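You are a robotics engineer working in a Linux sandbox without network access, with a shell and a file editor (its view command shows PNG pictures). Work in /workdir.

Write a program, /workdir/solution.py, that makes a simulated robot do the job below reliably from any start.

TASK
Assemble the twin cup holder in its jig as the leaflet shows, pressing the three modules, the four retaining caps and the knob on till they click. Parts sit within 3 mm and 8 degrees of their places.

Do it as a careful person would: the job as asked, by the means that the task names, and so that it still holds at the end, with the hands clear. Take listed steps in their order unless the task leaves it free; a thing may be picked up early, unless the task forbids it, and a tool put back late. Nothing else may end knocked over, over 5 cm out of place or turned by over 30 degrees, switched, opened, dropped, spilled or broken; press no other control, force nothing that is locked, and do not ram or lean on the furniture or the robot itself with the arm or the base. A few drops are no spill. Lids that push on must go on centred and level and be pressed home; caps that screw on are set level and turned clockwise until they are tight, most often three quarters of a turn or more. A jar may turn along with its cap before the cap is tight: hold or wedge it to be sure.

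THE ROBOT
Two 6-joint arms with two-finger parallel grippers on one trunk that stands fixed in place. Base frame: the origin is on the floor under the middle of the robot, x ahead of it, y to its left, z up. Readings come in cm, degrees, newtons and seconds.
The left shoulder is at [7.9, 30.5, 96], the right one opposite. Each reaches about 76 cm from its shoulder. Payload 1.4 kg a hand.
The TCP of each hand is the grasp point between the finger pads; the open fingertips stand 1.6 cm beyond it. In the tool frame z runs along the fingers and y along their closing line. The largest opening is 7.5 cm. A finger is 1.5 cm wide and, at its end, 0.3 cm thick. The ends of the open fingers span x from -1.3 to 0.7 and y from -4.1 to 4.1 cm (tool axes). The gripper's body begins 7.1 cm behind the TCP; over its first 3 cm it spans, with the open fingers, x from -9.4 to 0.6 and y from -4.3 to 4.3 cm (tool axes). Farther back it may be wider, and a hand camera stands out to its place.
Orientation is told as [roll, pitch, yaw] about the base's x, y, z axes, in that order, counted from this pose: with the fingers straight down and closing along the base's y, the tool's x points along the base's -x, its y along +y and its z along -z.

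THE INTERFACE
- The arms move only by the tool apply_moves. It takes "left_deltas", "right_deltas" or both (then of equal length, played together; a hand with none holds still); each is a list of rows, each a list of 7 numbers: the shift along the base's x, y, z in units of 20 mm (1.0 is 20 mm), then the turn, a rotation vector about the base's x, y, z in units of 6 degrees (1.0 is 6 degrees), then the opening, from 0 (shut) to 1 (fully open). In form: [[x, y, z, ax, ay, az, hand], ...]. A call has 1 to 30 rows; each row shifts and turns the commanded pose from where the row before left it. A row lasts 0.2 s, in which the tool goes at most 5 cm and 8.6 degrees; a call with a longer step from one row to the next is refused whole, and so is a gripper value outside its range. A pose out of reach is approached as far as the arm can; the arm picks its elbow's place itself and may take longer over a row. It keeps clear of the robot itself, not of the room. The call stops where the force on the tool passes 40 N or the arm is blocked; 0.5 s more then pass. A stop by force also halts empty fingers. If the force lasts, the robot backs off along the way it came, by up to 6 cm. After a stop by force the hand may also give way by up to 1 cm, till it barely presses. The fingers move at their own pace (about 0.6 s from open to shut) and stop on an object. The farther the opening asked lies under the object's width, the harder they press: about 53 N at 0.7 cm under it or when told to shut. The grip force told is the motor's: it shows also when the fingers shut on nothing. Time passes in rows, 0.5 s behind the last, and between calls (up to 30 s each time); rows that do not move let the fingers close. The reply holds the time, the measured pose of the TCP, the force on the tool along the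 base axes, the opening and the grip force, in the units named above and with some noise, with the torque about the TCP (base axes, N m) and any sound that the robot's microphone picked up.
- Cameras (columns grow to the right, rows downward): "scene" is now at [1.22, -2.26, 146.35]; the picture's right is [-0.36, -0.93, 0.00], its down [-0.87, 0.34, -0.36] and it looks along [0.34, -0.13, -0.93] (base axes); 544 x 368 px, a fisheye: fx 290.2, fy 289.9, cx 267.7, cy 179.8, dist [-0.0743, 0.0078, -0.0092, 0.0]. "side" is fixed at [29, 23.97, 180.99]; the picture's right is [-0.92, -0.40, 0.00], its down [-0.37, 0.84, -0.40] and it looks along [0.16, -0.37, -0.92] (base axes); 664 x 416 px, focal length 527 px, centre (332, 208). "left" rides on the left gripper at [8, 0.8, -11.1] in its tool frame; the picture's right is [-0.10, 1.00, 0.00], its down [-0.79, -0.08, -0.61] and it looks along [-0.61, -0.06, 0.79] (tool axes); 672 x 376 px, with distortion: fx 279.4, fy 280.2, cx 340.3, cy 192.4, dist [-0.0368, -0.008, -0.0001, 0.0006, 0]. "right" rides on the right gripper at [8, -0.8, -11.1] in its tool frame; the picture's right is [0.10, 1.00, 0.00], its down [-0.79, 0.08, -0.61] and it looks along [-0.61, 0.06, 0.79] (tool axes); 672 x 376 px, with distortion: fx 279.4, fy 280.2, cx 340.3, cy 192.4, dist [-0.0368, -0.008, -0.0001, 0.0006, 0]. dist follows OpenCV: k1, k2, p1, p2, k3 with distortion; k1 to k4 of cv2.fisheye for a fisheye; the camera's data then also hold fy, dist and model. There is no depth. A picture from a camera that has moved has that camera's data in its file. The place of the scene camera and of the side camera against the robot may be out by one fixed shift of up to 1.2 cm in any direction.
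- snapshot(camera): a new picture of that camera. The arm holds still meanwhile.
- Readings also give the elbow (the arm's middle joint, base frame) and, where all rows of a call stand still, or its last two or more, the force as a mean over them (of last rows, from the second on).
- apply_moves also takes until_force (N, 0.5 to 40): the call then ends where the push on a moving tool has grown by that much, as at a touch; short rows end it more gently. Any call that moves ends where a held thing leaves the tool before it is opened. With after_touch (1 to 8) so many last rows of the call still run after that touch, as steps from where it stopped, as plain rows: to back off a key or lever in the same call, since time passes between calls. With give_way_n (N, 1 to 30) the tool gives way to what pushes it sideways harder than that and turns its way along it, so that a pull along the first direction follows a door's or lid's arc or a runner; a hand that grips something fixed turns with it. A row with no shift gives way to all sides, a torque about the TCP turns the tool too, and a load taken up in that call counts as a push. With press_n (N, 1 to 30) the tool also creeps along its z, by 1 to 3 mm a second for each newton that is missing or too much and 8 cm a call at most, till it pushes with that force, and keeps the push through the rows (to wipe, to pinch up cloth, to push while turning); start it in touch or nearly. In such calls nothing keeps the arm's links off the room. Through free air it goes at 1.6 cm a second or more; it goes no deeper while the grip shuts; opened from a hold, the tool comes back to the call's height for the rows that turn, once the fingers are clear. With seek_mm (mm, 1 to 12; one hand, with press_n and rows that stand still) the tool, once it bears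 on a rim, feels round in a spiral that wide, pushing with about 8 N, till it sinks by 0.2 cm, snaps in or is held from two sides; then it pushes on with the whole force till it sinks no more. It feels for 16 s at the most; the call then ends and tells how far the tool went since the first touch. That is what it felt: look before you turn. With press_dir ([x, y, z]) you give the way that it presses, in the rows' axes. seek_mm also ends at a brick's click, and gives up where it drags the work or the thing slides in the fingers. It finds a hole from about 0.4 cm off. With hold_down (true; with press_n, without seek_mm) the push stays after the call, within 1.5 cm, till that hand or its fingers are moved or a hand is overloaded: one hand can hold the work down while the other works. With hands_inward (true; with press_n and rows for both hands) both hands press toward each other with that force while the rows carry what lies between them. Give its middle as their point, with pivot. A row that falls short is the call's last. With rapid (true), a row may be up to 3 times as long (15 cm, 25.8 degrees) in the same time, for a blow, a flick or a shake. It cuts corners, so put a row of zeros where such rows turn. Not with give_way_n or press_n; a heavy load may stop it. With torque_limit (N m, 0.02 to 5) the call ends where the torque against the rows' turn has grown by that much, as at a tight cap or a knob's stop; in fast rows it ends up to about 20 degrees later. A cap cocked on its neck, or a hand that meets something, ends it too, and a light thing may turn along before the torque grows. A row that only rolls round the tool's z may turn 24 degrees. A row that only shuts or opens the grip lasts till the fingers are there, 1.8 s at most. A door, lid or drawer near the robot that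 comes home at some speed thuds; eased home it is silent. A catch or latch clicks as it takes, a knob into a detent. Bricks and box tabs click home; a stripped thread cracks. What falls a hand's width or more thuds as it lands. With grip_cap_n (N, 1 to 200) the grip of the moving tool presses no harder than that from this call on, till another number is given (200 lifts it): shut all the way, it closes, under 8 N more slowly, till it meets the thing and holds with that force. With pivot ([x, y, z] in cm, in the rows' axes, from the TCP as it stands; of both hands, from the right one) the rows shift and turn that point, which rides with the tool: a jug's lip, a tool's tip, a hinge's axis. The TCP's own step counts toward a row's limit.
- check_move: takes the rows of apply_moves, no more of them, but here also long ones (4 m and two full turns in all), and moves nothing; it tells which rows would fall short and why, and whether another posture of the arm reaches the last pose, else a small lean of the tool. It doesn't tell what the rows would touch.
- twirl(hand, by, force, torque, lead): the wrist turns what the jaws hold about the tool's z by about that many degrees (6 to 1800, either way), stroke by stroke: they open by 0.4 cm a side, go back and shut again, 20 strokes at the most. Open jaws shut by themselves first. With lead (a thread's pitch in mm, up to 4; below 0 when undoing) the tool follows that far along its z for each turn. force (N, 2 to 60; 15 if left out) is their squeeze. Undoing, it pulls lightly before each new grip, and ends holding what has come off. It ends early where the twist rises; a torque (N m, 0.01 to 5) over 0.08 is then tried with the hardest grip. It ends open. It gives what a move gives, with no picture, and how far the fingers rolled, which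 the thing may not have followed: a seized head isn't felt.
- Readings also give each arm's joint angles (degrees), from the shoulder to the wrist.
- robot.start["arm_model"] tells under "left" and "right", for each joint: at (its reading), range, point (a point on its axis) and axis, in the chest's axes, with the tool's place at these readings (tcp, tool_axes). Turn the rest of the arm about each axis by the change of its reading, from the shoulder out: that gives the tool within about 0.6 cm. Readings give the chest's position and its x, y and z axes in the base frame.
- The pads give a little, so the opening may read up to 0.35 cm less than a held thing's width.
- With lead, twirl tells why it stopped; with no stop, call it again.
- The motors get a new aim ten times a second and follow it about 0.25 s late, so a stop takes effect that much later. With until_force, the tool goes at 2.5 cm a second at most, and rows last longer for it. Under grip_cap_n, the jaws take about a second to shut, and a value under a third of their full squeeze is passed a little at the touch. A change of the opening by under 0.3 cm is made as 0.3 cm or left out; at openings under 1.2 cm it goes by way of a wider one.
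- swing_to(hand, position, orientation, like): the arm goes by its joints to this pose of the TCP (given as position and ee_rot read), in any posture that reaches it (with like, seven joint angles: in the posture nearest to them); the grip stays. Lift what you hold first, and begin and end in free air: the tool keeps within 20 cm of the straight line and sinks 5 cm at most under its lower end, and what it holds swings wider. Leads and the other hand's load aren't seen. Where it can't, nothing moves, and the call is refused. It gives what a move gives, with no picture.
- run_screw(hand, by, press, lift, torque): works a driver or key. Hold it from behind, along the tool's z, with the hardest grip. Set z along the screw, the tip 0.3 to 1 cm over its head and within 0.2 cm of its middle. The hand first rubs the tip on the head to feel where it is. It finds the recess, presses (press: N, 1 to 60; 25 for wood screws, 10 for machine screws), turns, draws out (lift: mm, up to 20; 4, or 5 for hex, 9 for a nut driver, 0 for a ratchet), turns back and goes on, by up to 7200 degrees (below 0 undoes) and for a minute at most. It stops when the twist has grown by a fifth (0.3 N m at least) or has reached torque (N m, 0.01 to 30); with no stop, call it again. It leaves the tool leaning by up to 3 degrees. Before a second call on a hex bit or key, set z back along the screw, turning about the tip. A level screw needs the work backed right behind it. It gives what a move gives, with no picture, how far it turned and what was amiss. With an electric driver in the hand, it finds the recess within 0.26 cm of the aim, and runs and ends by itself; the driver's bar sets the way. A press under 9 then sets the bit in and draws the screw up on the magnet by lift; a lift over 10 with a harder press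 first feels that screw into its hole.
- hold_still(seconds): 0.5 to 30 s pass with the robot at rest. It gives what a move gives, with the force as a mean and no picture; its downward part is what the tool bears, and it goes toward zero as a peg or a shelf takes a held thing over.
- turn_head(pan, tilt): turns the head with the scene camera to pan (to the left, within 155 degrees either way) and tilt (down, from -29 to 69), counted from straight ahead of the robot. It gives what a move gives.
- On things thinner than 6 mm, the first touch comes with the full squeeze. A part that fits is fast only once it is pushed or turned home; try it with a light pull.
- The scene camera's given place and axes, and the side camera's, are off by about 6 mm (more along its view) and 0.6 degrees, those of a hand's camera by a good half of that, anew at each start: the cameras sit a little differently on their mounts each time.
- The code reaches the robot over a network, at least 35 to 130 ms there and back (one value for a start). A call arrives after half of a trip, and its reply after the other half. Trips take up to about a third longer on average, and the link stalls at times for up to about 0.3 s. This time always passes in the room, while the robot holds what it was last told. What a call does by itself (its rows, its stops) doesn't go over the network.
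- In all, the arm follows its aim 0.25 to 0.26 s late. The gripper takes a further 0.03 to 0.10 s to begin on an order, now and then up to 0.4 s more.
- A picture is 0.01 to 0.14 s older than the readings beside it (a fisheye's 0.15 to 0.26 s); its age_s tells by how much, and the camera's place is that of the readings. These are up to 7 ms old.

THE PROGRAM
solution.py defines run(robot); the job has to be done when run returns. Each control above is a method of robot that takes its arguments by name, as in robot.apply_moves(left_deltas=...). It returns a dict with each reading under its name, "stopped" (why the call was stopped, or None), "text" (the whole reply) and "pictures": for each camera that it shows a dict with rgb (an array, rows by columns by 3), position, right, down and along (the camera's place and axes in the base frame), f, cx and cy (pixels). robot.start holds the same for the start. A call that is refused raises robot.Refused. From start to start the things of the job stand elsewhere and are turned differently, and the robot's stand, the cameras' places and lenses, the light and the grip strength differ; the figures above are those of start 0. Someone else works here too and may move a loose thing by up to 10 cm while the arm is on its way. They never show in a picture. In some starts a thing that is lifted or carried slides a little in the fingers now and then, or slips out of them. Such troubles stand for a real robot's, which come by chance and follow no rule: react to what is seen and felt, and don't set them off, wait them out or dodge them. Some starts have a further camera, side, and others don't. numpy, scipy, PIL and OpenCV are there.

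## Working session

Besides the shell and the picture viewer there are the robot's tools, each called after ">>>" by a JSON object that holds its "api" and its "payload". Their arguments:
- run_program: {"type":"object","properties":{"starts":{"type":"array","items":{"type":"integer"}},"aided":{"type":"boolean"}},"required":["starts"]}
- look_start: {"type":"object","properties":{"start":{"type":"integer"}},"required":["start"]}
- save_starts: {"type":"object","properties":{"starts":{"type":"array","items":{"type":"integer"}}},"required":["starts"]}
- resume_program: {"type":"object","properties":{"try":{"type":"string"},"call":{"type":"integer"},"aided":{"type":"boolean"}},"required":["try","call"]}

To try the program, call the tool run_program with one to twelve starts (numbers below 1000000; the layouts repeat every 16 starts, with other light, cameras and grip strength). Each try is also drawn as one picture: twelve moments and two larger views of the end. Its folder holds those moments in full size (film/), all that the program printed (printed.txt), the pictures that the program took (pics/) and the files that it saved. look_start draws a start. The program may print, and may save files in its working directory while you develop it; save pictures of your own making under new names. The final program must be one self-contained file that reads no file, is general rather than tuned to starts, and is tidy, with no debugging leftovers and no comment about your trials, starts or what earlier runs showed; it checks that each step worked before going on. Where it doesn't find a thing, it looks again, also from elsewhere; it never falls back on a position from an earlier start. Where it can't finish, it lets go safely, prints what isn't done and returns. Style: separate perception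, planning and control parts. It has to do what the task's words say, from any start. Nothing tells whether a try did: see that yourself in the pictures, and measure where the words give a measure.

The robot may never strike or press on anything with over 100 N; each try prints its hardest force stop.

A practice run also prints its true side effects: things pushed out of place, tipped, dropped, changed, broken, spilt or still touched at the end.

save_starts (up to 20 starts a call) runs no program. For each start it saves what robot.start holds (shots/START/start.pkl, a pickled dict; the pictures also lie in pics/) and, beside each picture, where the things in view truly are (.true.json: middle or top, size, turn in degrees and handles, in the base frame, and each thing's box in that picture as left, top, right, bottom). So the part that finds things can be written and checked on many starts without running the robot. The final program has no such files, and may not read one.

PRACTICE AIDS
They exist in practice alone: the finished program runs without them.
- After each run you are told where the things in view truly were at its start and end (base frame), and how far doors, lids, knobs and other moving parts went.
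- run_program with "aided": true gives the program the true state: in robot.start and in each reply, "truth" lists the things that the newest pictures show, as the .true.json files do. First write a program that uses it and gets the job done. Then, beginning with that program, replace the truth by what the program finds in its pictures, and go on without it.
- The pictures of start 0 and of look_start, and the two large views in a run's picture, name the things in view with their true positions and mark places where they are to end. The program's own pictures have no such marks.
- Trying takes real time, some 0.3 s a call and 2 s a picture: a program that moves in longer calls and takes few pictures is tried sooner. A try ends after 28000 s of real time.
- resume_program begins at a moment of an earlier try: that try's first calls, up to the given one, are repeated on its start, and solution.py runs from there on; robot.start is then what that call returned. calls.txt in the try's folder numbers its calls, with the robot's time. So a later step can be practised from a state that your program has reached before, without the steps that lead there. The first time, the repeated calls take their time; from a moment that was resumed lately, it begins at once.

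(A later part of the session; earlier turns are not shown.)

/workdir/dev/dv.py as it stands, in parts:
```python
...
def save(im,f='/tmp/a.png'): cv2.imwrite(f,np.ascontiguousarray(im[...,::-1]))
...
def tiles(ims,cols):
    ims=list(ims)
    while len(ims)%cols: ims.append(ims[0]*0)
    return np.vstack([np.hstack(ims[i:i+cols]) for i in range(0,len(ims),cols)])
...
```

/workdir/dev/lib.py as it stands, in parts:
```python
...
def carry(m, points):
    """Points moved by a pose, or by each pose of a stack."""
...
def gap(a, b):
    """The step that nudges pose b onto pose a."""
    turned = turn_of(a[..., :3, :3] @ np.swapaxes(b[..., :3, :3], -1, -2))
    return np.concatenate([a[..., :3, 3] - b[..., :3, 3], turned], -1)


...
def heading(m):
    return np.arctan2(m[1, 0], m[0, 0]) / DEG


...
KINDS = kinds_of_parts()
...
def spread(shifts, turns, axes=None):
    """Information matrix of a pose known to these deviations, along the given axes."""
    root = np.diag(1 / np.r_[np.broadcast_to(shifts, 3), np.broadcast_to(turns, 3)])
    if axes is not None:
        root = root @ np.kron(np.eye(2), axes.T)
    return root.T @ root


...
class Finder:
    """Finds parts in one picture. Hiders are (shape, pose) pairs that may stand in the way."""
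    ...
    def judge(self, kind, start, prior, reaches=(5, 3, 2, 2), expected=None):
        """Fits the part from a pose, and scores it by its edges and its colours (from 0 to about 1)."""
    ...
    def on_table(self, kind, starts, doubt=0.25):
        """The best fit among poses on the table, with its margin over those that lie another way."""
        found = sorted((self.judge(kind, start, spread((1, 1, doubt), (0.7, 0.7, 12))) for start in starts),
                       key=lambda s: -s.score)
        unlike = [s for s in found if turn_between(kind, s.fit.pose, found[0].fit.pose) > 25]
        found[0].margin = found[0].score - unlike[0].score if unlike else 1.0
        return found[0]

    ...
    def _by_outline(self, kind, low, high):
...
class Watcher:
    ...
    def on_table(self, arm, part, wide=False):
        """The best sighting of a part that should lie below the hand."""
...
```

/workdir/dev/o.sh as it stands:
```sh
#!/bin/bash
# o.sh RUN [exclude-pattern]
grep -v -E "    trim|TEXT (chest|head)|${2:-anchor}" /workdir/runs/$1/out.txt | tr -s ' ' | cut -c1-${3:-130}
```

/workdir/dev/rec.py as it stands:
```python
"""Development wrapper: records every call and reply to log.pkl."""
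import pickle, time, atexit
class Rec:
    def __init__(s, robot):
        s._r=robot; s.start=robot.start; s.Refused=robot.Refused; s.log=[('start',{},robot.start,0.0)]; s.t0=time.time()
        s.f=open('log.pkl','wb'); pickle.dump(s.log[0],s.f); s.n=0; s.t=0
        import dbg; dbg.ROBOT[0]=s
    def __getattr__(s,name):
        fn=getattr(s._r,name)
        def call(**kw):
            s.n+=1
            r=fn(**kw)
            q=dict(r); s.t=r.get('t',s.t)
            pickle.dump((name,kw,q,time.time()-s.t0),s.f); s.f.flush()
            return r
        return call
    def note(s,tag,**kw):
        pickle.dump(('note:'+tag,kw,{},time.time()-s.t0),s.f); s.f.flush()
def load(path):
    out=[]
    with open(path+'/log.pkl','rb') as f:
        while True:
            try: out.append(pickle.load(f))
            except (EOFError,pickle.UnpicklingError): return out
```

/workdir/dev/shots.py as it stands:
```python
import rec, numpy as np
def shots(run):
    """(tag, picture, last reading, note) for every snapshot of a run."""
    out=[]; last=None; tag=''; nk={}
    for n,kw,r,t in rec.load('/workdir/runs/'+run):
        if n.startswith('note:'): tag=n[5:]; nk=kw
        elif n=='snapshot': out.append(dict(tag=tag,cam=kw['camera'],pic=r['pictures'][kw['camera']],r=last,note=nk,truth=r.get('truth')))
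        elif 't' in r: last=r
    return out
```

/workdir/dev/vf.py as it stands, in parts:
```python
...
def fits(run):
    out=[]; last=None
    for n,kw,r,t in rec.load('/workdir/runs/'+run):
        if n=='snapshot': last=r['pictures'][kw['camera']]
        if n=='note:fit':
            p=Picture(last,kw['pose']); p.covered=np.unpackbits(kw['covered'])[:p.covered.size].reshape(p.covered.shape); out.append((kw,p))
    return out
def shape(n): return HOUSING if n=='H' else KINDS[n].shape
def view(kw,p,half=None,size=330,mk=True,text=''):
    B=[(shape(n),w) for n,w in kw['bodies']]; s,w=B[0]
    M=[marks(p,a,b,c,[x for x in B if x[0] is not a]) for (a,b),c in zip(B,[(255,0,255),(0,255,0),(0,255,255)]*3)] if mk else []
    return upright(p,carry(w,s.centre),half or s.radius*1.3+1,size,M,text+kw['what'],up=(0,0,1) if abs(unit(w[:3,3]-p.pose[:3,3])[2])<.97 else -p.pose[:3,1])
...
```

```bash
cd /workdir/dev; ./o.sh 015_start0 ; echo ======; ./o.sh 015_start10; cat dv.py | head -100
```

```text
23 plan dimmer right lean 25 55 cost 8.98 place None .00 pad [.00 -.00 1.75] cpu .82
27 locate dimmer #4 .89 .13 [.86 -.14 -.08 .24 -.53 -.34]
30 at [.26 -.07 -.01 .02 .02 -.11]
31 grip 1.71 1.80 [.28 -.10 .02 -.11 .04 -.20]
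33 held #5 .80 .80 90 [.06 .01 .04 -.19 .26 .57]
42 set [-.24 -.29 .02 -.88 .48 .50]
47 plan dimmer right lean 10 10 cost .65 place 0 1.00 pad [.00 .00 1.75] cpu .04
51 locate dimmer #6 .21 1.00 [-.22 .00 .13 .39 .28 -.96]
56 at [.10 .06 .13 .13 -.10 -.26]
57 grip 1.71 1.80 [.08 .06 .17 .19 -.03 -.25]
58 held #7 .06 .87 60 [.00 .02 .01 -.20 -.45 .10]
63 held #9 .06 .75 60 [.02 .01 .00 .01 .59 .01]
70 TEXT stops so far: 1, the hardest at 40 N
70 TEXT stopped in row 3 (right hand): the force on the tool passed its limit at 40 N (the readings are from after the stop); the 
71 HALTED stopped in row 3 (right hand): the force on the tool passed its limit at 40 N (the readings are from after the stop); th
======
23 plan mat right lean 20 20 cost .96 place 0 1.00 pad [.00 .00 .63] cpu .04
27 locate mat #4 .16 1.00 [.13 .23 -.31 -.03 .07 2.13]
30 at [.21 .19 -.52 .20 -.06 -.17]
32 low [.25 .20 -.52 .26 -.13 -.27]
33 grip .87 1.04 [.25 .25 -.51 .37 -.17 -.23]
35 held #5 .15 .29 254 [.11 .03 .01 -.99 4.29 1.06]
40 held #7 .19 .37 250 [.07 .02 -.01 .05 3.79 .82]
49 hover [-.20 .20 .57]
53 touch [-.21 .28 .47]
57 stir [-.25 .24 .55]
61 stir [-.25 .25 .55]
61 ATTEMPT mat 0 False
62 held #9 .19 .37 255 [.02 .01 .00 -.38 .99 -.07]
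62 seen [-.15 .24 .51]
64 held #11 .15 .28 256 [.01 .03 .01 -.61 -.05 -.45]
72 hover [-.27 -.08 .58]
75 touch [-.29 -.02 .38]
79 stir [-.22 -.04 .44]
83 stir [-.27 -.04 .44]
83 ATTEMPT mat 1 False
84 held #13 .19 .38 255 [-.00 .00 -.01 -.11 .46 .04]
84 seen [-.13 -.07 .58]
85 held #15 .17 .34 256 [.00 .01 .00 -.49 .19 .32]
86 hover [-.04 -.14 .57]
90 touch [-.17 -.14 .40]
94 stir [-.14 -.17 .50]
98 stir [-.10 -.18 .48]
98 ATTEMPT mat 2 False
99 held #17 .18 .37 258 [-.00 .01 -.02 -.12 .87 -.29]
99 seen [-.04 -.19 .61]
100 held #19 .17 .36 258 [-.00 .00 -.01 .10 .23 -.65]
102 hover [-.02 -.23 .63]
105 touch [-.06 -.19 .49]
109 stir [-.10 -.24 .56]
113 stir [-.08 -.26 .54]
113 ATTEMPT mat 3 False
114 held #21 .18 .38 257 [-.00 .02 -.01 -.41 .31 -.45]
114 seen [.05 -.25 .66]
119 sunk [-.14 -.32 -.66]
123 placed #23 .22 .35 229 [-.05 .03 1.68 -1.58 1.56 -1.50]
123 plan mat right lean 30 30 cost 2.65 place 1 1.50 pad [.00 .00 .69] cpu .02
127 locate mat #24 .73 1.00 [-1.10 -.04 .12 .22 .21 2.21]
134 at [-.09 .06 -.15 -.04 -.09 .06]
135 low [-.06 .20 -.02 .07 -.26 .09]
136 grip .87 1.04 [-.10 .13 -.04 -.06 -.19 .08]
138 held #25 .64 .69 261 [-.00 .03 -.03 -.15 -.60 .35]
143 held #27 .44 .55 260 [.01 -.00 -.02 .01 .09 .43]
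144 hover [-.08 .17 .33]
146 touch [-.04 -.25 -1.00]
146 ATTEMPT mat 0 True
148 sunk [.16 -.20 -4.08]
152 placed #29 .34 .93 86 [.02 -.09 -.21 .12 -.59 1.56]
152 plan grip finger right lean 10 10 cost .64 place 2 1.00 pad [.00 .00 1.75] cpu .05
156 locate grip finger #30 .85 .43 [-.15 -.30 -.11 .58 .95 -177.48]
156 plan grip finger right lean 10 10 cost .64 place 1 1.00 pad [.00 .00 1.75] cpu .06
158 locate grip finger #31 .80 1.00 [.09 .03 -.14 .44 -.35 -.75]
162 at [.07 -.04 -.06 -.10 -.04 -.08]
163 grip 1.74 1.80 [.06 -.03 -.05 -.16 -.12 -.01]
164 held #32 .34 .91 75 [-.07 .03 .02 -.25 -2.40 -.06]
168 held #34 .36 .75 76 [.07 .01 .01 -.01 1.32 -.01]
176 hover [-.14 -.02 .60]
177 touch [-.26 -.25 -.23]
178 bias [.34 .33 -.40]
180 right [-.19 -.14 -1.34]
181 sunk [-.12 -.14 -1.37]
181 ATTEMPT grip finger 0 True
185 placed #36 .67 .63 90 [-.01 -.01 -.09 .04 .14 -.08]
185 plan grip finger right lean 10 10 cost .64 place 2 1.00 pad [.00 .00 1.75] cpu .06
188 locate grip finger #37 .88 .49 [-1.71 .21 -.15 -.88 .35 -177.77]
188 plan grip finger right lean 10 10 cost .64 place 3 1.00 pad [.00 .00 1.75] cpu .06
189 locate grip finger #38 .94 1.00 [.05 -.05 -.15 .58 .31 -.31]
193 at [-.09 .02 .02 .02 .18 .03]
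194 grip 1.74 1.80 [-.03 .06 .07 .04 .09 .12]
196 held #39 .53 .82 73 [-.12 .05 -.03 -.03 -2.21 .03]
205 held #41 .92 .85 75 [.00 .00 .02 -.01 -1.19 .01]
208 hover [-.22 -.55 .36]
210 touch [-.26 -.38 -.25]
211 bias [.08 .05 -.37]
213 right [-.24 .19 -1.22]
214 sunk [-.15 .04 -1.10]
214 ATTEMPT grip finger 0 True
218 placed #43 .79 .74 90 [-.02 -.03 .01 -.85 .16 .62]
218 plan lamp right lean 45 35 cost 10.49 place None .00 pad [.00 .00 2.25] cpu 1.03
225 locate lamp #44 .78 .09 [.70 -.12 .01 -.38 .45 2.28]
230 at [-.14 .02 -.29 .05 .03 -.01]
230 grip 1.89 2.00 [-.15 .02 -.25 .08 .05 -.04]
232 held #45 .56 .96 28 [-.04 .02 -.03 .02 -.10 -.01]
242 set [-.06 -.04 -.17 .19 .22 .01]
246 plan lamp right lean 10 10 cost .64 place 0 1.00 pad [.00 .00 1.75] cpu .04
250 locate lamp #46 .97 1.00 [.08 .02 -.32 -.08 -.18 -.05]
254 at [-.01 -.04 .01 -.04 -.12 -.10]
255 grip 1.32 1.40 [-.00 -.08 .00 -.18 -.14 -.12]
257 held #47 .41 .84 31 [.08 .03 -.02 -.02 3.01 .06]
260 held #49 .47 .90 31 [.03 -.00 .01 .00 .60 -.00]
264 hover [-.20 -.08 .32]
266 touch [-.25 -.24 -.25]
267 bias [-.05 -.17 -.31]
269 right [.08 -.18 -.09]
270 sunk [.09 -.21 -.25]
270 ATTEMPT lamp 0 False
271 held #51 .39 .84 31 [-.02 .00 -.00 -.00 -.34 -.00]
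271 seen [.10 -.18 -.01]
273 held #53 .45 .87 31 [.02 -.00 .01 .01 .35 -.01]
276 hover [-.22 -.49 .48]
278 touch [-.33 -.28 -.17]
279 bias [.09 .20 -.41]
281 right [-.00 -.15 -1.28]
282 sunk [-.01 -.10 -1.26]
282 ATTEMPT lamp 1 True
283 held #55 .12 .79 14 [.03 .00 -.00 -.00 .83 .00]
283 seen [-.02 -.05 -1.25]
286 regrip 1.26
288 press 10 [.04 -.08 -2.10] [-4.6, -.3, 10.0] 0
289 press 18 [.06 -.17 -2.07] [1.3, .3, 8.9] 0
291 press 26 [.07 -.23 -2.24] [-.8, 1.7, 16.8] 0
292 press 33 [.09 -.50 -2.49] [-.8, -.9, 23.6] 0
294 PRESS False
298 placed #57 .69 .74 42 [.01 .01 -.14 .01 -.05 -.41]
298 plan ring right lean 40 40 cost 4.12 place 0 .00 pad [-3.91 -1.05 .73] cpu .03
301 locate ring #58 .70 1.00 [.60 .13 .03 -.60 -.39 -.00]
309 at [.06 .22 -.01 .01 -.69 .26]
310 low [-.02 .26 .01 -.10 -.92 .34]
311 grip .51 .60 [-.06 .25 .01 -.04 -.90 .32]
313 held #59 .77 .77 399 [.05 .00 -.21 1.87 -.28 -1.52]
317 held #61 .79 .79 399 [-.04 -.01 -.10 1.23 .08 -.99]
323 hover [-.14 -.03 .27]
326 touch [-.13 -.03 -.17]
330 stir [-.16 .01 -.18]
334 stir [-.14 .04 -.22]
334 ATTEMPT ring 0 False
335 held #63 .39 .43 379 [-.16 -.00 -.07 2.10 .13 -1.68]
335 seen [.02 .33 -.16]
337 held #65 .81 .81 391 [-.01 .00 -.11 .53 -1.14 -.60]
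341 hover [-.11 -.00 .24]
342 touch [.04 -.15 -.35]
342 ATTEMPT ring 1 True
347 placed #67 .84 .86 425 [-.07 -.05 -.00 -.20 -.25 .00]
347 plan cap right lean 40 40 cost 5.63 place 0 .00 pad [.00 .00 .75] cpu .09
352 locate cap #68 .85 1.00 [.77 -.32 .29 -.52 -.32 .00]
364 at [-.52 -.50 -.62 .18 .74 -.37]
365 grip 1.44 1.60 [-.50 -.23 -.60 .07 1.00 -.15]
367 held #69 .43 .43 51 [.05 .01 -.31 -.87 13.03 .75]
371 held #71 .29 .29 52 [.04 -.00 .00 .07 .98 -.13]
378 hover [.00 -.12 .36]
381 touch [.08 -.07 .01]
385 stir [.09 -.15 .03]
389 stir [.14 -.22 .02]
389 ATTEMPT cap 0 False
390 held #73 .33 .33 51 [.02 -.01 -.01 .10 1.06 -.17]
390 seen [.04 -.19 -.10]
391 held #75 .48 .48 50 [.03 -.01 -.02 .18 1.56 -.29]
400 hover [.01 -.23 .33]
402 touch [.05 -.15 -.20]
406 stir [.05 -.26 -.25]
410 stir [.06 -.34 -.25]
410 ATTEMPT cap 1 False
410 held #77 .44 .44 50 [.02 -.01 -.00 .07 .65 -.11]
410 seen [.01 -.35 -.14]
412 held #79 .35 .41 41 [-.04 -.01 -.00 .05 -.94 -.05]
418 hover [-.05 -.13 .23]
420 touch [-.03 -.04 -.16]
424 stir [-.03 -.07 -.21]
428 stir [-.01 -.10 -.24]
428 ATTEMPT cap 2 False
428 held #81 .40 .40 50 [.04 -.01 .01 .13 .82 -.20]
428 seen [-.05 -.11 -.16]
430 held #83 .37 .44 41 [-.04 -.00 -.00 .01 -.97 -.00]
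434 hover [-.07 -.08 .26]
437 touch [-.05 .02 -.20]
441 stir [-.03 -.12 -.19]
445 stir [-.08 -.19 -.18]
445 ATTEMPT cap 3 False
446 held #85 .44 .44 52 [.05 .01 .01 -.19 1.02 .25]
446 seen [-.10 -.24 -.14]
449 sunk [-.04 .22 -.31]
453 placed #87 .46 .46 74 [-.04 -.04 .78 .32 .13 -.00]
"""Development helpers."""
import sys; sys.path.insert(0,'/workdir/dev')
from lib import *
from shots import shots
import rec, pickle, time
np.set_printoptions(precision=2,suppress=True,linewidth=170)
def gam(im,g=0.6): return (255*(im/255.)**g).astype('u1')
def save(im,f='/tmp/a.png'): cv2.imwrite(f,np.ascontiguousarray(im[...,::-1]))
def told(r,h): return pose(Rotation.from_euler('xyz',r[h+'_ee_rot'],degrees=True).as_matrix()@FINGERS_DOWN,r[h+'_position'])
def tiles(ims,cols):
    ims=list(ims)
    while len(ims)%cols: ims.append(ims[0]*0)
    return np.vstack([np.hstack(ims[i:i+cols]) for i in range(0,len(ims),cols)])
def crop(pic,centre,half,size=300,marks=(),text='',g=.7):
    """zoomed crop round a 3-D point; marks: list of (points3d, colour)"""
    c=pic.project(np.array(centre,float)); w=half*280/norm(centre-pic.pose[:3,3]); k=size/(2*w)
    M=np.array([[k,0,size/2-k*c[0]],[0,k,size/2-k*c[1]]]); im=cv2.warpAffine(gam(pic.rgb,g),M,(size,size),flags=cv2.INTER_CUBIC)
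    for P,col in marks:
        if len(P):
            for u in pic.project(P)@M[:,:2].T+M[:,2]:
                if np.abs(u).max()<5000: cv2.circle(im,(int(u[0]*8),int(u[1]*8)),8,col,-1,cv2.LINE_AA,3)
    for i,t in enumerate(text.split('\n')): cv2.putText(im,t,(3,12+13*i),0,.42,(255,255,0),1,cv2.LINE_AA)
    return im
def marks(pic,shape,where,col=(255,0,255),others=()): return (carry(where,shape.points[edges_in_view(pic,shape,where,others)]),col)
def upright(pic,centre,half,size=300,marks=(),text='',g=.7,up=(0,0,1),gain=1.):
    """virtual pinhole view aimed at a 3-D point, with 'up' upward"""
    centre=np.array(centre,float); e=pic.pose[:3,3]; z=unit(centre-e); x=unit(np.cross(z,up)); y=np.cross(z,x); d=norm(centre-e)
    u=(np.arange(size)-size/2+.5)/size*2*half; P=centre+u[None,:,None]*x+u[:,None,None]*y
    im=gam(np.clip(pic.sample(pic.rgb,pic.project(P),cv2.INTER_CUBIC)*gain,0,255),g)
    for Q,col in marks:
        if len(Q):
            v=np.asarray(Q)-e; v=np.c_[v@x,v@y]/(v@z)[:,None]*d/half*size/2+size/2-.5
            for w in v:
                if np.abs(w).max()<5000: cv2.circle(im,(int(w[0]*8),int(w[1]*8)),7,col,-1,cv2.LINE_AA,3)
    for i,t in enumerate(text.split('\n')): cv2.putText(im,t,(3,12+13*i),0,.42,(255,255,0),1,cv2.LINE_AA)
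    return im
def escore(pic,shape,where,others=(),cap=.08,mean=False):
    i=edges_in_view(pic,shape,where,others)
    if len(i)<2: return 0.
    px,n=pic.normals(carry(where,shape.points[i]),shape.tangents[i]@where[:3,:3].T)
    o,s,l=pic.edge_strength(px,n,1); v=np.sqrt(np.minimum(s[:,len(o)//2]/l.mean(1),3*cap)/cap)
    return v.mean() if mean else v.sum()
def scan(make,P,views,keys,span,n=9,rounds=2,refit=None,mean=True):
    P=dict(P)
    for r in range(rounds):
        for k in keys:
            sp=(span[k] if isinstance(span,dict) else span)/(1+r); xs=P[k]+np.linspace(-sp,sp,n); sc=[]
            for x in xs:
                sh=make({**P,k:x}); sc.append(sum(escore(p,sh,w,mean=mean) for p,w in views))
            sc=np.array(sc); j=int(np.clip(sc.argmax(),1,n-2)); c=np.polyfit(xs[j-1:j+2]-xs[j],sc[j-1:j+2],2)
            P[k]=float(xs[j]+np.clip(-c[1]/2/min(c[0],-1e-9),-sp/4,sp/4))
        if refit: views=refit(make(P),views)
        print({k:round(v,3) for k,v in P.items()},flush=True)
    return P,views
MASK=np.zeros((376,672),'u1')
cv2.fillPoly(MASK,[np.array([[120,305],[160,245],[262,148],[276,150],[264,300],[345,296],[345,335],[405,335],[408,165],[422,162],[545,300],[480,376],[130,376]])],1)
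def load_views(run):
    """pictures of a data run with their readings; housing pose"""
    L=rec.load('/workdir/runs/'+run); H=[kw['H'] for n,kw,r,t in L if n=='note:H'][0]; start=L[0][2]
    return [s for s in shots(run)],H,start
def calibrate(run,h,verbose=False):
    S,H,start=load_views(run); S=[s for s in S if s['cam']==h]
    cal=Calibration(h,fit_camera_mount(Picture(start['pictures'][h]),camera_mount(h),7.5)); out=[]
    for s in S:
        n=s['note']; p=Picture(s['pic'],n['tool']@cal.mount); p.cover_hand(n['tool'],n['width']); f=fit_housing(p,H,.5 if len(out)>2 else 1.5)
        s['p']=p; s['f']=f; s['ok']=f.support>.75 and f.count>200
        if s['ok']:
            e=gap(cal.tool(n['q'],n['trend']),H@inverse(f.pose)@p.pose@inverse(cal.camera())); cal.learn(n['q'],n['trend'],p,f,H); s['pred']=e; out.append(s)
    for s in S:
        n=s['note']; s['model']=cal.tool(n['q'],n['trend'])@cal.camera()
        if s['ok']: s['true']=H@inverse(s['f'].pose)@s['p'].pose; s['res']=gap(s['model']@inverse(cal.camera()),s['true']@inverse(cal.camera()))
    return cal,S,H,start
def kind_of(n):
    for k in ('knob','mat','ring','finger','bezel','charger','lamp','dimmer','cap'):
        if k in n: return 'grip finger' if k=='finger' else k
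def pic_of(v,key='pose'):
    p=Picture(v['pic'],v[key]); p.cover_hand(v[key]@inverse(v['model'])@v['tool'],v['width']); return p
def plot(series,xr,yr,size=(260,240),title=''):
    """series: list of (x,y,colour[,line])"""
    w,h=size; im=np.full((h,w,3),255,'u1'); X=lambda x:(np.asarray(x)-xr[0])/(xr[1]-xr[0])*w; Y=lambda y:h-(np.asarray(y)-yr[0])/(yr[1]-yr[0])*h
    for r,f,vert in ((xr,X,1),(yr,Y,0)):
        st=10**np.floor(np.log10((r[1]-r[0])/2.5)); st*=5 if (r[1]-r[0])/st>20 else 2 if (r[1]-r[0])/st>10 else 1
        for v in np.arange(np.ceil(r[0]/st)*st,r[1],st):
            c=int(f(v)); col=(120,)*3 if abs(v)<1e-9 else (220,)*3
            cv2.line(im,(c,0),(c,h),col) if vert else cv2.line(im,(0,c),(w,c),col)
            cv2.putText(im,f'{v:.3g}' if abs(v)>1e-9 else '0',(c+1,h-3) if vert else (1,c-1),0,.3,(0,0,0),1,cv2.LINE_AA)
    for s in series:
        P=np.c_[X(s[0]),Y(s[1])].clip(-1000,3000)
        if len(s)>3: cv2.polylines(im,[np.int32(P*8)],False,s[2],1,cv2.LINE_AA,3)
        for p in P: cv2.circle(im,(int(p[0]*8),int(p[1]*8)),14,s[2],-1,cv2.LINE_AA,3)
    cv2.putText(im,title,(25,12),0,.42,(0,0,0),1,cv2.LINE_AA); cv2.rectangle(im,(0,0),(w-1,h-1),(0,0,0)); return im
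```

```bash
cd /workdir/dev; python -c "
import rec,collections
for run in ('015_start0','015_start10'):
    L=rec.load('/workdir/runs/'+run)
    c=collections.Counter()
    for n,kw,r,t in L:
        if 'text' in r and n!='snapshot':
            for l in r['text'].split('\n'):
                k=l.split(':')[0]
                if not (k.startswith('left_') or k.startswith('right_') or k.startswith('chest') or k in('t','head pan, tilt')): c[l[:150]]+=1
    print(run,c)
    print(set(k for n,kw,r,t in L for k in r))
"; ls /workdir/runs/015_start10; ls /workdir
```

```text
015_start0 Counter({"right joints allow a turn about the tool's z of: [30.0, -210.0]": 6, "right joints allow a turn about the tool's z of: [80.0, -160.0]": 5, "right joints allow a turn about the tool's z of: [140.0, -100.0]": 5, "right joints allow a turn about the tool's z of: [100.0, -140.0]": 3, "right joints allow a turn about the tool's z of: [130.0, -120.0]": 2, 'stops so far: 1, the hardest at 40 N': 2, "left joints allow a turn about the tool's z of: [120.0, -130.0]": 1, "right joints allow a turn about the tool's z of: [120.0, -110.0]": 1, "right joints allow a turn about the tool's z of: [180.0, -50.0]": 1, "right joints allow a turn about the tool's z of: [110.0, -130.0]": 1, "right joints allow a turn about the tool's z of: [50.0, -190.0]": 1, 'stopped in row 3 (right hand): the force on the tool passed its limit at 40 N (the readings are from after the stop); the commanded pose is now the me': 1})
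{'left_ft_torque', 'head pan, tilt', 'truth', 'right_width', 'right_joint angles', "right joints allow a turn about the tool's z of", 'right_wrist_force', 'right_position', 'left_finger_force', 'right_ft_torque', 'arm_model', "left joints allow a turn about the tool's z of", 'stopped', 'left_width', 'right_finger_force', 'pictures', 'right_mean force', 'left_ee_rot', 't', 'left_wrist_force', 'left_elbow', 'left_joint angles', 'right_elbow', 'left_mean force', 'chest axes', 'chest position', 'left_position', 'stops so far', 'taken', 'stopped in row 3 (right hand)', 'text', 'right_ee_rot'}
015_start10 Counter({"right joints allow a turn about the tool's z of: [100.0, -140.0]": 58, "right joints allow a turn about the tool's z of: [40.0, -200.0]": 43, "right joints allow a turn about the tool's z of: [110.0, -130.0]": 27, "right joints allow a turn about the tool's z of: [130.0, -100.0]": 14, "right joints allow a turn about the tool's z of: [80.0, -160.0]": 13, "right joints allow a turn about the tool's z of: [90.0, -150.0]": 12, "right joints allow a turn about the tool's z of: [60.0, -170.0]": 12, "right joints allow a turn about the tool's z of: [40.0, -190.0]": 9, "right joints allow a turn about the tool's z of: [60.0, -180.0]": 8, "right joints allow a turn about the tool's z of: [190.0, -50.0]": 7, "right joints allow a turn about the tool's z of: [30.0, -210.0]": 7, "right joints allow a turn about the tool's z of: [120.0, -120.0]": 6, "right joints allow a turn about the tool's z of: [220.0, -20.0]": 6, "right joints allow a turn about the tool's z of: [160.0, -70.0]": 5, "right joints allow a turn about the tool's z of: [10.0, -50.0]": 4, "right joints allow a turn about the tool's z of: [130.0, -120.0]": 2, "right joints allow a turn about the tool's z of: [110.0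, -120.0]": 2, "right joints allow a turn about the tool's z of: [50.0, -180.0]": 2, "right joints allow a turn about the tool's z of: [30.0, -200.0]": 2, "left joints allow a turn about the tool's z of: [120.0, -130.0]": 1, "right joints allow a turn about the tool's z of: [130.0, -110.0]": 1, "right joints allow a turn about the tool's z of: [90.0, -140.0]": 1, "right joints allow a turn about the tool's z of: [80.0, -150.0]": 1, "right joints allow a turn about the tool's z of: [140.0, -100.0]": 1, "right joints allow a turn about the tool's z of: [170.0, -70.0]": 1})
{'left_ft_torque', 'head pan, tilt', 'truth', 'right_width', 'right_joint angles', "right joints allow a turn about the tool's z of", 'right_wrist_force', 'right_position', 'left_finger_force', 'right_ft_torque', 'arm_model', "left joints allow a turn about the tool's z of", 'stopped', 'left_width', 'right_finger_force', 'pictures', 'right_mean force', 'left_ee_rot', 't', 'left_wrist_force', 'left_elbow', 'left_joint angles', 'right_elbow', 'left_mean force', 'chest axes', 'chest position', 'left_position', 'taken', 'text', 'right_ee_rot'}
calls.txt
film
film.png
log.pkl
out.txt
pics
printed.txt
solution.py
dev
pics
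runs
shots
solution.py
start0
```

```bash
cd /workdir/dev; python -c "
import rec,collections
L=rec.load('/workdir/runs/015_start10')
last=None
for n,kw,r,t in L:
    for it in r.get('truth',[]) if isinstance(r,dict) else []:
        if 'lamp' in it['name']:
            s=str(it)
            if s!=last: print(r.get('t'),s)
            last=s
"; python - <<'E'
import json,glob
f=sorted(glob.glob('/workdir/shots/0/*/*.true.json')+glob.glob('/workdir/shots/0/*.true.json'))
print(f)
d=json.load(open(f[0])); print(str(d)[:3000])
E
ls /workdir/pics /workdir/start0/pics
```

```text
0.0 {'name': 'yellow lamp module', 'centre': [62.2, -40.2, 74.7], 'size': [1.4, 2.0, 2.9], 'yaw': -171.0, 'tilt': 90, 'foot_top_z': [74.0, 75.4]}
230.5 {'name': 'yellow lamp module', 'centre': [62.2, -40.2, 74.7], 'size': [1.4, 2.0, 2.9], 'yaw': 151.0, 'tilt': 90, 'foot_top_z': [74.0, 75.4]}
232.5 {'name': 'yellow lamp module', 'centre': [62.2, -40.2, 78.5], 'size': [1.4, 2.0, 2.9], 'yaw': -130.0, 'tilt': 90, 'foot_top_z': [77.8, 79.2]}
None {'name': 'yellow lamp module', 'centre': [62.2, -40.2, 78.5], 'size': [1.4, 2.0, 2.9], 'yaw': -40.0, 'tilt': 90, 'foot_top_z': [77.8, 79.2]}
238.9 {'name': 'yellow lamp module', 'centre': [38.1, -18.0, 77.6], 'size': [1.4, 2.0, 2.9], 'yaw': 88.0, 'tilt': 170, 'foot_top_z': [76.1, 79.2]}
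240.9 {'name': 'yellow lamp module', 'centre': [38.0, -18.1, 75.7], 'size': [1.4, 2.0, 2.9], 'yaw': 88.0, 'tilt': 170, 'foot_top_z': [74.2, 77.2]}
242.1 {'name': 'yellow lamp module', 'centre': [38.0, -18.1, 75.6], 'size': [1.4, 2.0, 2.9], 'yaw': 88.0, 'tilt': 170, 'foot_top_z': [74.0, 77.1]}
243.8 {'name': 'yellow lamp module', 'centre': [38.0, -17.9, 75.4], 'size': [1.4, 2.0, 2.9], 'yaw': 88.0, 'tilt': 180, 'foot_top_z': [74.0, 76.9]}
255.0 {'name': 'yellow lamp module', 'centre': [38.0, -18.0, 75.4], 'size': [1.4, 2.0, 2.9], 'yaw': 88.0, 'tilt': 179, 'foot_top_z': [74.0, 76.9]}
257.0 {'name': 'yellow lamp module', 'centre': [38.2, -17.9, 79.8], 'size': [1.4, 2.0, 2.9], 'yaw': 88.0, 'tilt': 179, 'foot_top_z': [78.3, 81.2]}
259.5 {'name': 'yellow lamp module', 'centre': [50.4, -22.6, 82.7], 'size': [1.4, 2.0, 2.9], 'yaw': 89.0, 'tilt': 176, 'foot_top_z': [81.2, 84.2]}
None {'name': 'yellow lamp module', 'centre': [50.5, -22.6, 82.7], 'size': [1.4, 2.0, 2.9], 'yaw': 89.0, 'tilt': 176, 'foot_top_z': [81.2, 84.2]}
263.4 {'name': 'yellow lamp module', 'centre': [50.7, -22.7, 82.3], 'size': [1.4, 2.0, 2.9], 'yaw': 90.0, 'tilt': 173, 'foot_top_z': [80.8, 83.9]}
264.3 {'name': 'yellow lamp module', 'centre': [50.6, -22.5, 82.0], 'size': [1.4, 2.0, 2.9], 'yaw': 90.0, 'tilt': 173, 'foot_top_z': [80.4, 83.5]}
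265.7 {'name': 'yellow lamp module', 'centre': [50.4, -22.5, 81.4], 'size': [1.4, 2.0, 2.9], 'yaw': 90.0, 'tilt': 173, 'foot_top_z': [79.9, 83.0]}
267.1 {'name': 'yellow lamp module', 'centre': [50.5, -22.5, 81.4], 'size': [1.4, 2.0, 2.9], 'yaw': 90.0, 'tilt': 173, 'foot_top_z': [79.9, 83.0]}
268.6 {'name': 'yellow lamp module', 'centre': [50.3, -22.6, 81.5], 'size': [1.4, 2.0, 2.9], 'yaw': 90.0, 'tilt': 176, 'foot_top_z': [80.0, 83.0]}
272.7 {'name': 'yellow lamp module', 'centre': [50.4, -22.6, 82.3], 'size': [1.4, 2.0, 2.9], 'yaw': 90.0, 'tilt': 176, 'foot_top_z': [80.8, 83.8]}
276.4 {'name': 'yellow lamp module', 'centre': [50.7, -22.5, 82.1], 'size': [1.4, 2.0, 2.9], 'yaw': 89.0, 'tilt': 167, 'foot_top_z': [80.5, 83.8]}
277.9 {'name': 'yellow lamp module', 'centre': [50.5, -22.6, 81.5], 'size': [1.4, 2.0, 2.9], 'yaw': 89.0, 'tilt': 167, 'foot_top_z': [79.9, 83.2]}
279.3 {'name': 'yellow lamp module', 'centre': [50.2, -22.3, 81.3], 'size': [1.4, 2.0, 2.9], 'yaw': 90.0, 'tilt': 169, 'foot_top_z': [79.7, 83.0]}
280.9 {'name': 'yellow lamp module', 'centre': [50.4, -22.5, 80.3], 'size': [1.4, 2.0, 2.9], 'yaw': 90.0, 'tilt': 177, 'foot_top_z': [78.8, 81.8]}
281.8 {'name': 'yellow lamp module', 'centre': [50.4, -22.5, 80.3], 'size': [1.4, 2.0, 2.9], 'yaw': 90.0, 'tilt': 176, 'foot_top_z': [78.8, 81.8]}
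284.0 {'name': 'yellow lamp module', 'centre': [50.4, -22.5, 79.3], 'size': [1.4, 2.0, 2.9], 'yaw': 91.0, 'tilt': 180, 'foot_top_z': [77.9, 80.8]}
286.3 {'name': 'yellow lamp module', 'centre': [50.4, -22.5, 79.4], 'size': [1.4, 2.0, 2.9], 'yaw': 88.0, 'tilt': 180, 'foot_top_z': [77.9, 80.8]}
287.9 {'name': 'yellow lamp module', 'centre': [50.4, -22.5, 79.3], 'size': [1.4, 2.0, 2.9], 'yaw': 89.0, 'tilt': 180, 'foot_top_z': [77.9, 80.8]}
293.3 {'name': 'yellow lamp module', 'centre': [50.5, -22.5, 79.3], 'size': [1.4, 2.0, 2.9], 'yaw': 89.0, 'tilt': 180, 'foot_top_z': [77.9, 80.8]}
294.1 {'name': 'yellow lamp module', 'centre': [50.5, -22.5, 79.4], 'size': [1.4, 2.0, 2.9], 'yaw': 89.0, 'tilt': 180, 'foot_top_z': [77.9, 80.8]}
296.1 {'name': 'yellow lamp module', 'centre': [50.5, -22.5, 79.3], 'size': [1.4, 2.0, 2.9], 'yaw': 89.0, 'tilt': 180, 'foot_top_z': [77.9, 80.8]}
448.9 {'name': 'yellow lamp module', 'centre': [50.6, -22.5, 79.4], 'size': [1.4, 2.0, 2.9], 'yaw': 89.0, 'tilt': 179, 'foot_top_z': [77.9, 80.9]}
449.7 {'name': 'yellow lamp module', 'centre': [50.5, -22.5, 79.3], 'size': [1.4, 2.0, 2.9], 'yaw': 88.0, 'tilt': 180, 'foot_top_z': [77.9, 80.8]}
['/workdir/shots/0/pics/000_left.true.json', '/workdir/shots/0/pics/000_right.true.json', '/workdir/shots/0/pics/000_scene.true.json', '/workdir/shots/0/pics/000_side.true.json']
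{'time_s': 0.0, 'things': [{'name': 'blue well mat', 'centre': [41.3, 3.1, 74.4], 'size': [7.1, 7.1, 0.9], 'yaw': 157.0, 'tilt': 0, 'foot_top_z': [74.0, 74.9], 'box': [89, 142, 142, 186]}, {'name': 'white light ring', 'centre': [59.1, 2.6, 74.4], 'size': [8.7, 8.7, 0.8], 'yaw': 18.0, 'tilt': 0, 'foot_top_z': [74.0, 74.8], 'box': [143, 226, 192, 261]}, {'name': 'blue well mat', 'centre': [44.0, 15.5, 74.4], 'size': [7.1, 7.1, 0.9], 'yaw': 63.0, 'tilt': 0, 'foot_top_z': [74.0, 74.9], 'box': [175, 150, 226, 192]}, {'name': 'white light ring', 'centre': [65.6, -39.3, 74.4], 'size': [8.7, 8.7, 0.8], 'yaw': 86.0, 'tilt': 0, 'foot_top_z': [74.0, 74.8], 'box': [-4, 262, 37, 286]}, {'name': 'orange grip finger', 'centre': [38.9, -21.6, 75.4], 'size': [2.3, 1.8, 2.9], 'yaw': 28.0, 'tilt': 0, 'foot_top_z': [74.0, 76.9], 'box': [-24, 162, -8, 183]}, {'name': 'orange grip finger', 'centre': [69.2, 7.1, 75.4], 'size': [2.3, 1.8, 2.9], 'yaw': 62.0, 'tilt': 0, 'foot_top_z': [74.0, 76.9]}, {'name': 'orange grip finger', 'centre': [51.4, 11.9, 75.4], 'size': [2.3, 1.8, 2.9], 'yaw': -92.0, 'tilt': 0, 'foot_top_z': [74.0, 76.9], 'box': [184, 205, 204, 225]}, {'name': 'orange grip finger', 'centre': [70.3, -1.2, 75.4], 'size': [2.3, 1.8, 2.9], 'yaw': 152.0, 'tilt': 0, 'foot_top_z': [74.0, 76.9]}, {'name': 'orange grip finger', 'centre': [50.3, 7.5, 75.4], 'size': [2.3, 1.8, 2.9], 'yaw': -14.0, 'tilt': 0, 'foot_top_z': [74.0, 76.9], 'box': [158, 203, 178, 223]}, {'name': 'orange grip finger', 'centre': [62.9, 13.5, 75.4], 'size': [2.3, 1.8, 2.9], 'yaw': 179.0, 'tilt': 0, 'foot_top_z': [74.0, 76.9]}, {'name': 'black trim bezel', 'centre': [67.0, -17.5, 74.4], 'size': [23.2, 11.8, 0.8], 'yaw': -90.0, 'tilt': 0, 'foot_top_z': [74.0, 74.8], 'box': [39, 250, 159, 296]}, {'name': 'black charger module',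 'centre': [55.8, -44.2, 75.0], 'size': [2.4, 2.0, 4.0], 'yaw': 15.0, 'tilt': 90, 'foot_top_z': [74.0, 76.0]}, {'name': 'yellow lamp module', 'centre': [47.7, -41.3, 74.7], 'size': [1.4, 2.0, 2.9], 'yaw': -141.0, 'tilt': 90, 'foot_top_z': [74.0, 75.4]}, {'name': 'green dimmer module', 'centre': [38.2, -29.1, 74.9], 'size': [1.8, 1.8, 4.6], 'yaw': -49.0, 'tilt': 90, 'foot_top_z': [74.0, 75.8]}, {'name': 'silver dimmer knob', 'centre': [35.8, -34.9, 74.7], 'size': [2.1, 2.1, 1.5], 'yaw': -1.0, 'tilt': 0, 'foot_top_z': [74.0, 75.5]}, {'name': 'white retaining cap', 'centre': [35.6, -39.1, 74.6], 'size': [1.6, 1.6, 1.2], 'yaw': 57.0, 'tilt': 0, 'foot_top_z': [74.0, 75.2]}]}
/workdir/pics:

/workdir/start0/pics:
000_left.json
000_left.png
000_right.json
000_right.png
000_scene.json
000_scene.png
000_side.json
000_side.png
```

```bash
cd /workdir/dev; python vf.py 015_start10:44,45,46,47,49,55,57,4 0 0 330
```

```text
(no output)
```

View /tmp/a.png

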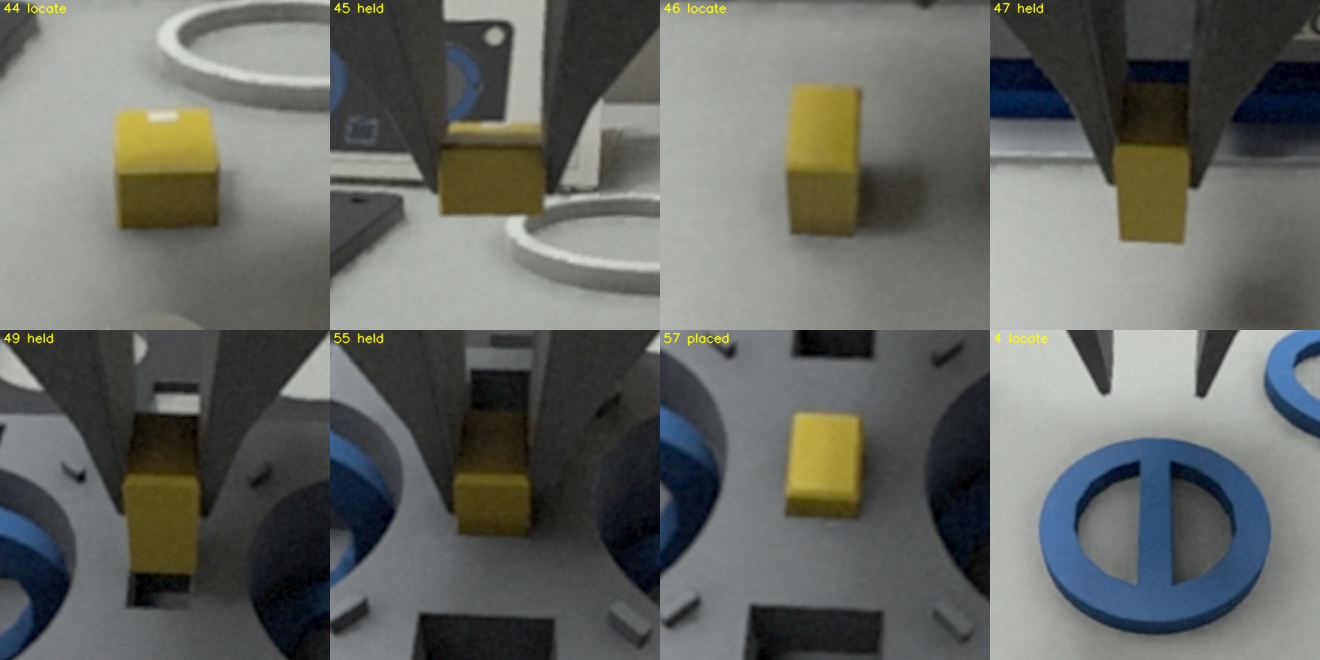

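```bash
cd /workdir/dev; python - <<'E'
from dv import *
L=rec.load('/workdir/runs/015_start0')
for n,kw,r,t in L:
    if n.startswith('note') or r.get('t') is None or r['t']<44: continue
    rows=np.array(kw.get('right_deltas',[[0]*7]))
    d=[it for it in r.get('truth',[]) if 'dimmer m' in it['name']]
    print(n,r['t'],len(rows),rows[:,:6].sum(0)*np.repeat([2,6],3),r['right_position'],r['right_ee_rot'],r['right_joint angles'],r['right_wrist_force'],[(x['centre'],x['yaw'],x['tilt']) for x in d])
print([kw['H'] for n,kw,r,t in L if n=='note:H'][0])
print(L[-2][2]['text'][-400:])
E
tail -5 /workdir/runs/015_start0/out.txt
```

```text
apply_moves 44.4 1 [0. 0. 0. 0. 0. 0.] [36.48, -5.33, 77.04] [7.3, -56.5, -37.1] [55.9, 39.2, 0.0, 114.6, 17.5, 146.3, 84.4] [0.0, 0.5, -0.4] [([38.0, -7.7, 76.3], 149.0, 0)]
apply_moves 46.6 8 [ 0.44  0.56  6.1   1.48 -1.19 -0.07] [36.67, -5.28, 81.93] [7.7, -56.5, -37.4] [55.8, 31.6, 0.0, 113.0, 26.3, 146.4, 84.1] [-0.5, -0.5, -1.4] [([38.0, -7.7, 76.3], 149.0, 0)]
apply_moves 51.2 20 [ 0.83 -1.77  1.11 -4.07 58.69 80.74] [37.64, -6.26, 84.78] [-1.9, -13.4, 58.0] [37.8, 29.2, 0.0, 97.7, 39.9, 87.2, -19.6] [-4.2, -1.6, 0.0] [([38.0, -7.7, 76.3], 149.0, 0)]
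apply_moves 53.7 9 [-0.69 -0.35 -6.55  0.32  0.49 -2.88] [37.51, -6.34, 78.94] [-1.3, -13.4, 56.6] [37.6, 35.2, 0.0, 103.0, 28.7, 86.9, -18.4] [-0.7, 0.1, 2.6] [([38.0, -7.7, 76.3], 149.0, 0)]
apply_moves 55.6 7 [ 0.36 -0.51 -1.78 -1.51 -1.29  1.44] [37.5, -6.51, 77.0] [-1.7, -13.2, 57.2] [37.6, 37.4, 0.0, 104.4, 25.1, 87.2, -19.0] [-0.2, 0.5, 2.0] [([38.0, -7.7, 76.3], 149.0, 0)]
apply_moves 56.7 1 [0. 0. 0. 0. 0. 0.] [37.51, -6.52, 76.97] [-1.8, -13.2, 57.2] [37.6, 37.5, 0.0, 104.4, 25.0, 87.3, -19.0] [-1.9, -0.1, 3.1] [([38.0, -7.7, 76.3], 150.0, 0)]
apply_moves 58.5 6 [ 0.71  1.24  6.8   2.59 -2.15 -0.05] [37.62, -6.48, 81.1] [-1.8, -13.4, 57.2] [37.6, 32.5, 0.0, 101.7, 32.6, 87.2, -19.1] [0.2, 0.0, -3.5] [([38.0, -7.6, 80.2], 149.0, 0)]
apply_moves 62.6 17 [ 16.1  -11.47  -0.17  -5.61   0.44 -60.69] [54.3, -17.05, 84.2] [0.3, -13.5, -3.0] [14.8, 54.9, 0.0, 54.8, 57.3, 93.8, 17.3] [-0.8, 0.2, 2.0] [([54.2, -17.5, 83.6], 90.0, 0)]
apply_moves 69.3 30 [-0.09  1.03  0.18 -6.57  5.59  0.86] [56.23, -16.12, 83.78] [-4.7, -13.0, -2.3] [16.7, 68.9, 0.0, 28.7, 71.6, 98.7, 18.7] [-23.0, -8.2, 3.8] [([54.8, -17.5, 82.4], 90.0, 5)]
apply_moves 70.3 4 [-0.05 -0.02 -0.04 -0.3   0.26 -0.01] [55.5, -16.42, 82.9] [-5.9, -11.2, -2.0] [16.7, 68.8, 0.0, 30.9, 71.5, 99.1, 18.6] [1.0, 0.9, 0.7] [([54.8, -17.4, 82.4], 90.0, 6)]
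swing_to 71.1 1 [0 0 0 0 0 0] [54.74, -16.72, 81.26] [-6.8, -8.4, -1.9] [16.7, 71.3, 0.0, 29.9, 73.0, 99.1, 18.6] [7.1, 2.5, -1.3] [([55.4, -17.3, 82.5], 90.0, 5)]
[[  0.    1.    0.   51.4]
 [ -1.    0.    0.  -17.3]
 [  0.    0.    1.   80. ]
 [  0.    0.    0.    1. ]]

right joints allow a turn about the tool's z of: [100.0, -140.0]
chest position: [-0.01, 0.01, 96.0]
chest axes: [[1.0, 0.0, 0.0001], [0.0, 1.0, 0.0], [-0.0001, 0.0, 1.0]]
head pan, tilt: [-21.2, 68.8]
stops so far: 1, the hardest at 40 N
stopped in row 3 (right hand): the force on the tool passed its limit at 40 N (the readings are from after the stop); the commanded pose is now the measured one
63   anchor #8 .98 462 [.07 .06 -.05 -.03 -.07 .06]
63   held #9 .06 .75 60 [.02 .01 .00 .01 .59 .01]
70   TEXT stops so far: 1, the hardest at 40 N
70   TEXT stopped in row 3 (right hand): the force on the tool passed its limit at 40 N (the readings are from after the stop); the commanded pose is now the measured one
71 HALTED stopped in row 3 (right hand): the force on the tool passed its limit at 40 N (the readings are from after the stop); the commanded pose is now the measured one
```

```bash
cd /workdir/dev
python - <<'E'
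from vf import *
F=fits('015_start10'); kw,p=F[4]; K=KINDS['mat']; w=kw['bodies'][0][1]
print(w)
f=Finder(p); m=carry(w,K.shape.centre); r=2.5+K.shape.radius
for st in f._by_outline(K,m[:2]-r,m[:2]+r):
    s=f.on_table(K,st); print(st[0][:3,3],heading(st[0]),s.score,s.fit.support,s.fit.count,s.middle,heading(s.fit.pose))
L=rec.load('/workdir/runs/015_start10')
print([it for it in L[0][2]['truth'] if 'mat' in it['name']])
E
```

```text
[[-0.38 -0.93  0.   47.63]
 [ 0.93 -0.38  0.    2.63]
 [-0.    0.    1.   73.69]
 [ 0.    0.    0.    1.  ]]
[45.81  1.55 74.  ] 119.99999999999999 0.23979840855091544 0.31871345029239767 342 [45.74  1.68 74.62] 117.20327386632007
[52.81  5.55 74.  ] 105.0 0.0 0.10266159695817491 263 [53.29  5.64 74.33] 99.52639705604237
[53.31 -2.7  74.  ] 165.0 0.06244937151356186 0.17027027027027028 370 [53.44 -2.62 74.33] 172.28014149082975
[{'name': 'blue well mat', 'centre': [47.5, 2.4, 74.4], 'size': [7.1, 7.1, 0.9], 'yaw': 110.0, 'tilt': 0, 'foot_top_z': [74.0, 74.9]}, {'name': 'blue well mat', 'centre': [57.3, -2.5, 74.4], 'size': [7.1, 7.1, 0.9], 'yaw': -90.0, 'tilt': 0, 'foot_top_z': [74.0, 74.9]}]
```

```bash
cd /workdir/dev; python - <<'E'
from vf import *
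F=fits('015_start10'); kw,p=F[4]; K=KINDS['mat']; w=kw['bodies'][0][1]
f=Finder(p); m=carry(w,K.shape.centre); r=2.5+K.shape.radius
ims=[]
st=next(f._by_outline(K,m[:2]-r,m[:2]+r))[0]
for q in (st,f.on_table(K,[st]).fit.pose):
    ims.append(view({'bodies':[('mat',q)],'what':''},p,6,400))
for prior,re in ((spread((1,1,1),(2,2,12)),(12,8,5,3,2,2)),(spread((1,1,.25),(.7,.7,12)),(12,8,5,3,2,2))):
    s=f.judge(K,st,prior,re); print(s.score,s.fit.support,gap(s.fit.pose,st))
    ims.append(view({'bodies':[('mat',s.fit.pose)],'what':''},p,6,400))
save(tiles(ims,4))
L=rec.load('/workdir/runs/015_start10')
E
head -8 ../runs/015_start10/out.txt
```

```text
0.8117164120926408 0.8757763975155279 [ 0.24  0.43  0.19  0.36  0.46 -7.6 ]
0.815965300261742 0.8788819875776398 [ 0.25  0.43  0.18  0.32  0.4  -7.6 ]
9   anchor #0 .98 507 [-.06 -.63 -.18 -.45 .60 -.16]
12   anchor #1 .98 328 [-.09 .05 -.06 .10 .01 -.03]
16   anchor #2 .96 386 [-.08 -.14 .10 -.22 .04 -.00]
19   anchor #3 .97 526 [.05 .03 -.01 -.01 .01 -.10]
23 plan mat right lean 20 20 cost .96 place 0 1.00 pad [.00 .00 .63] cpu .04
27   locate mat #4 .16 1.00 [.13 .23 -.31 -.03 .07 2.13]
30  at [.21 .19 -.52 .20 -.06 -.17]
32  low [.25 .20 -.52 .26 -.13 -.27]
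```

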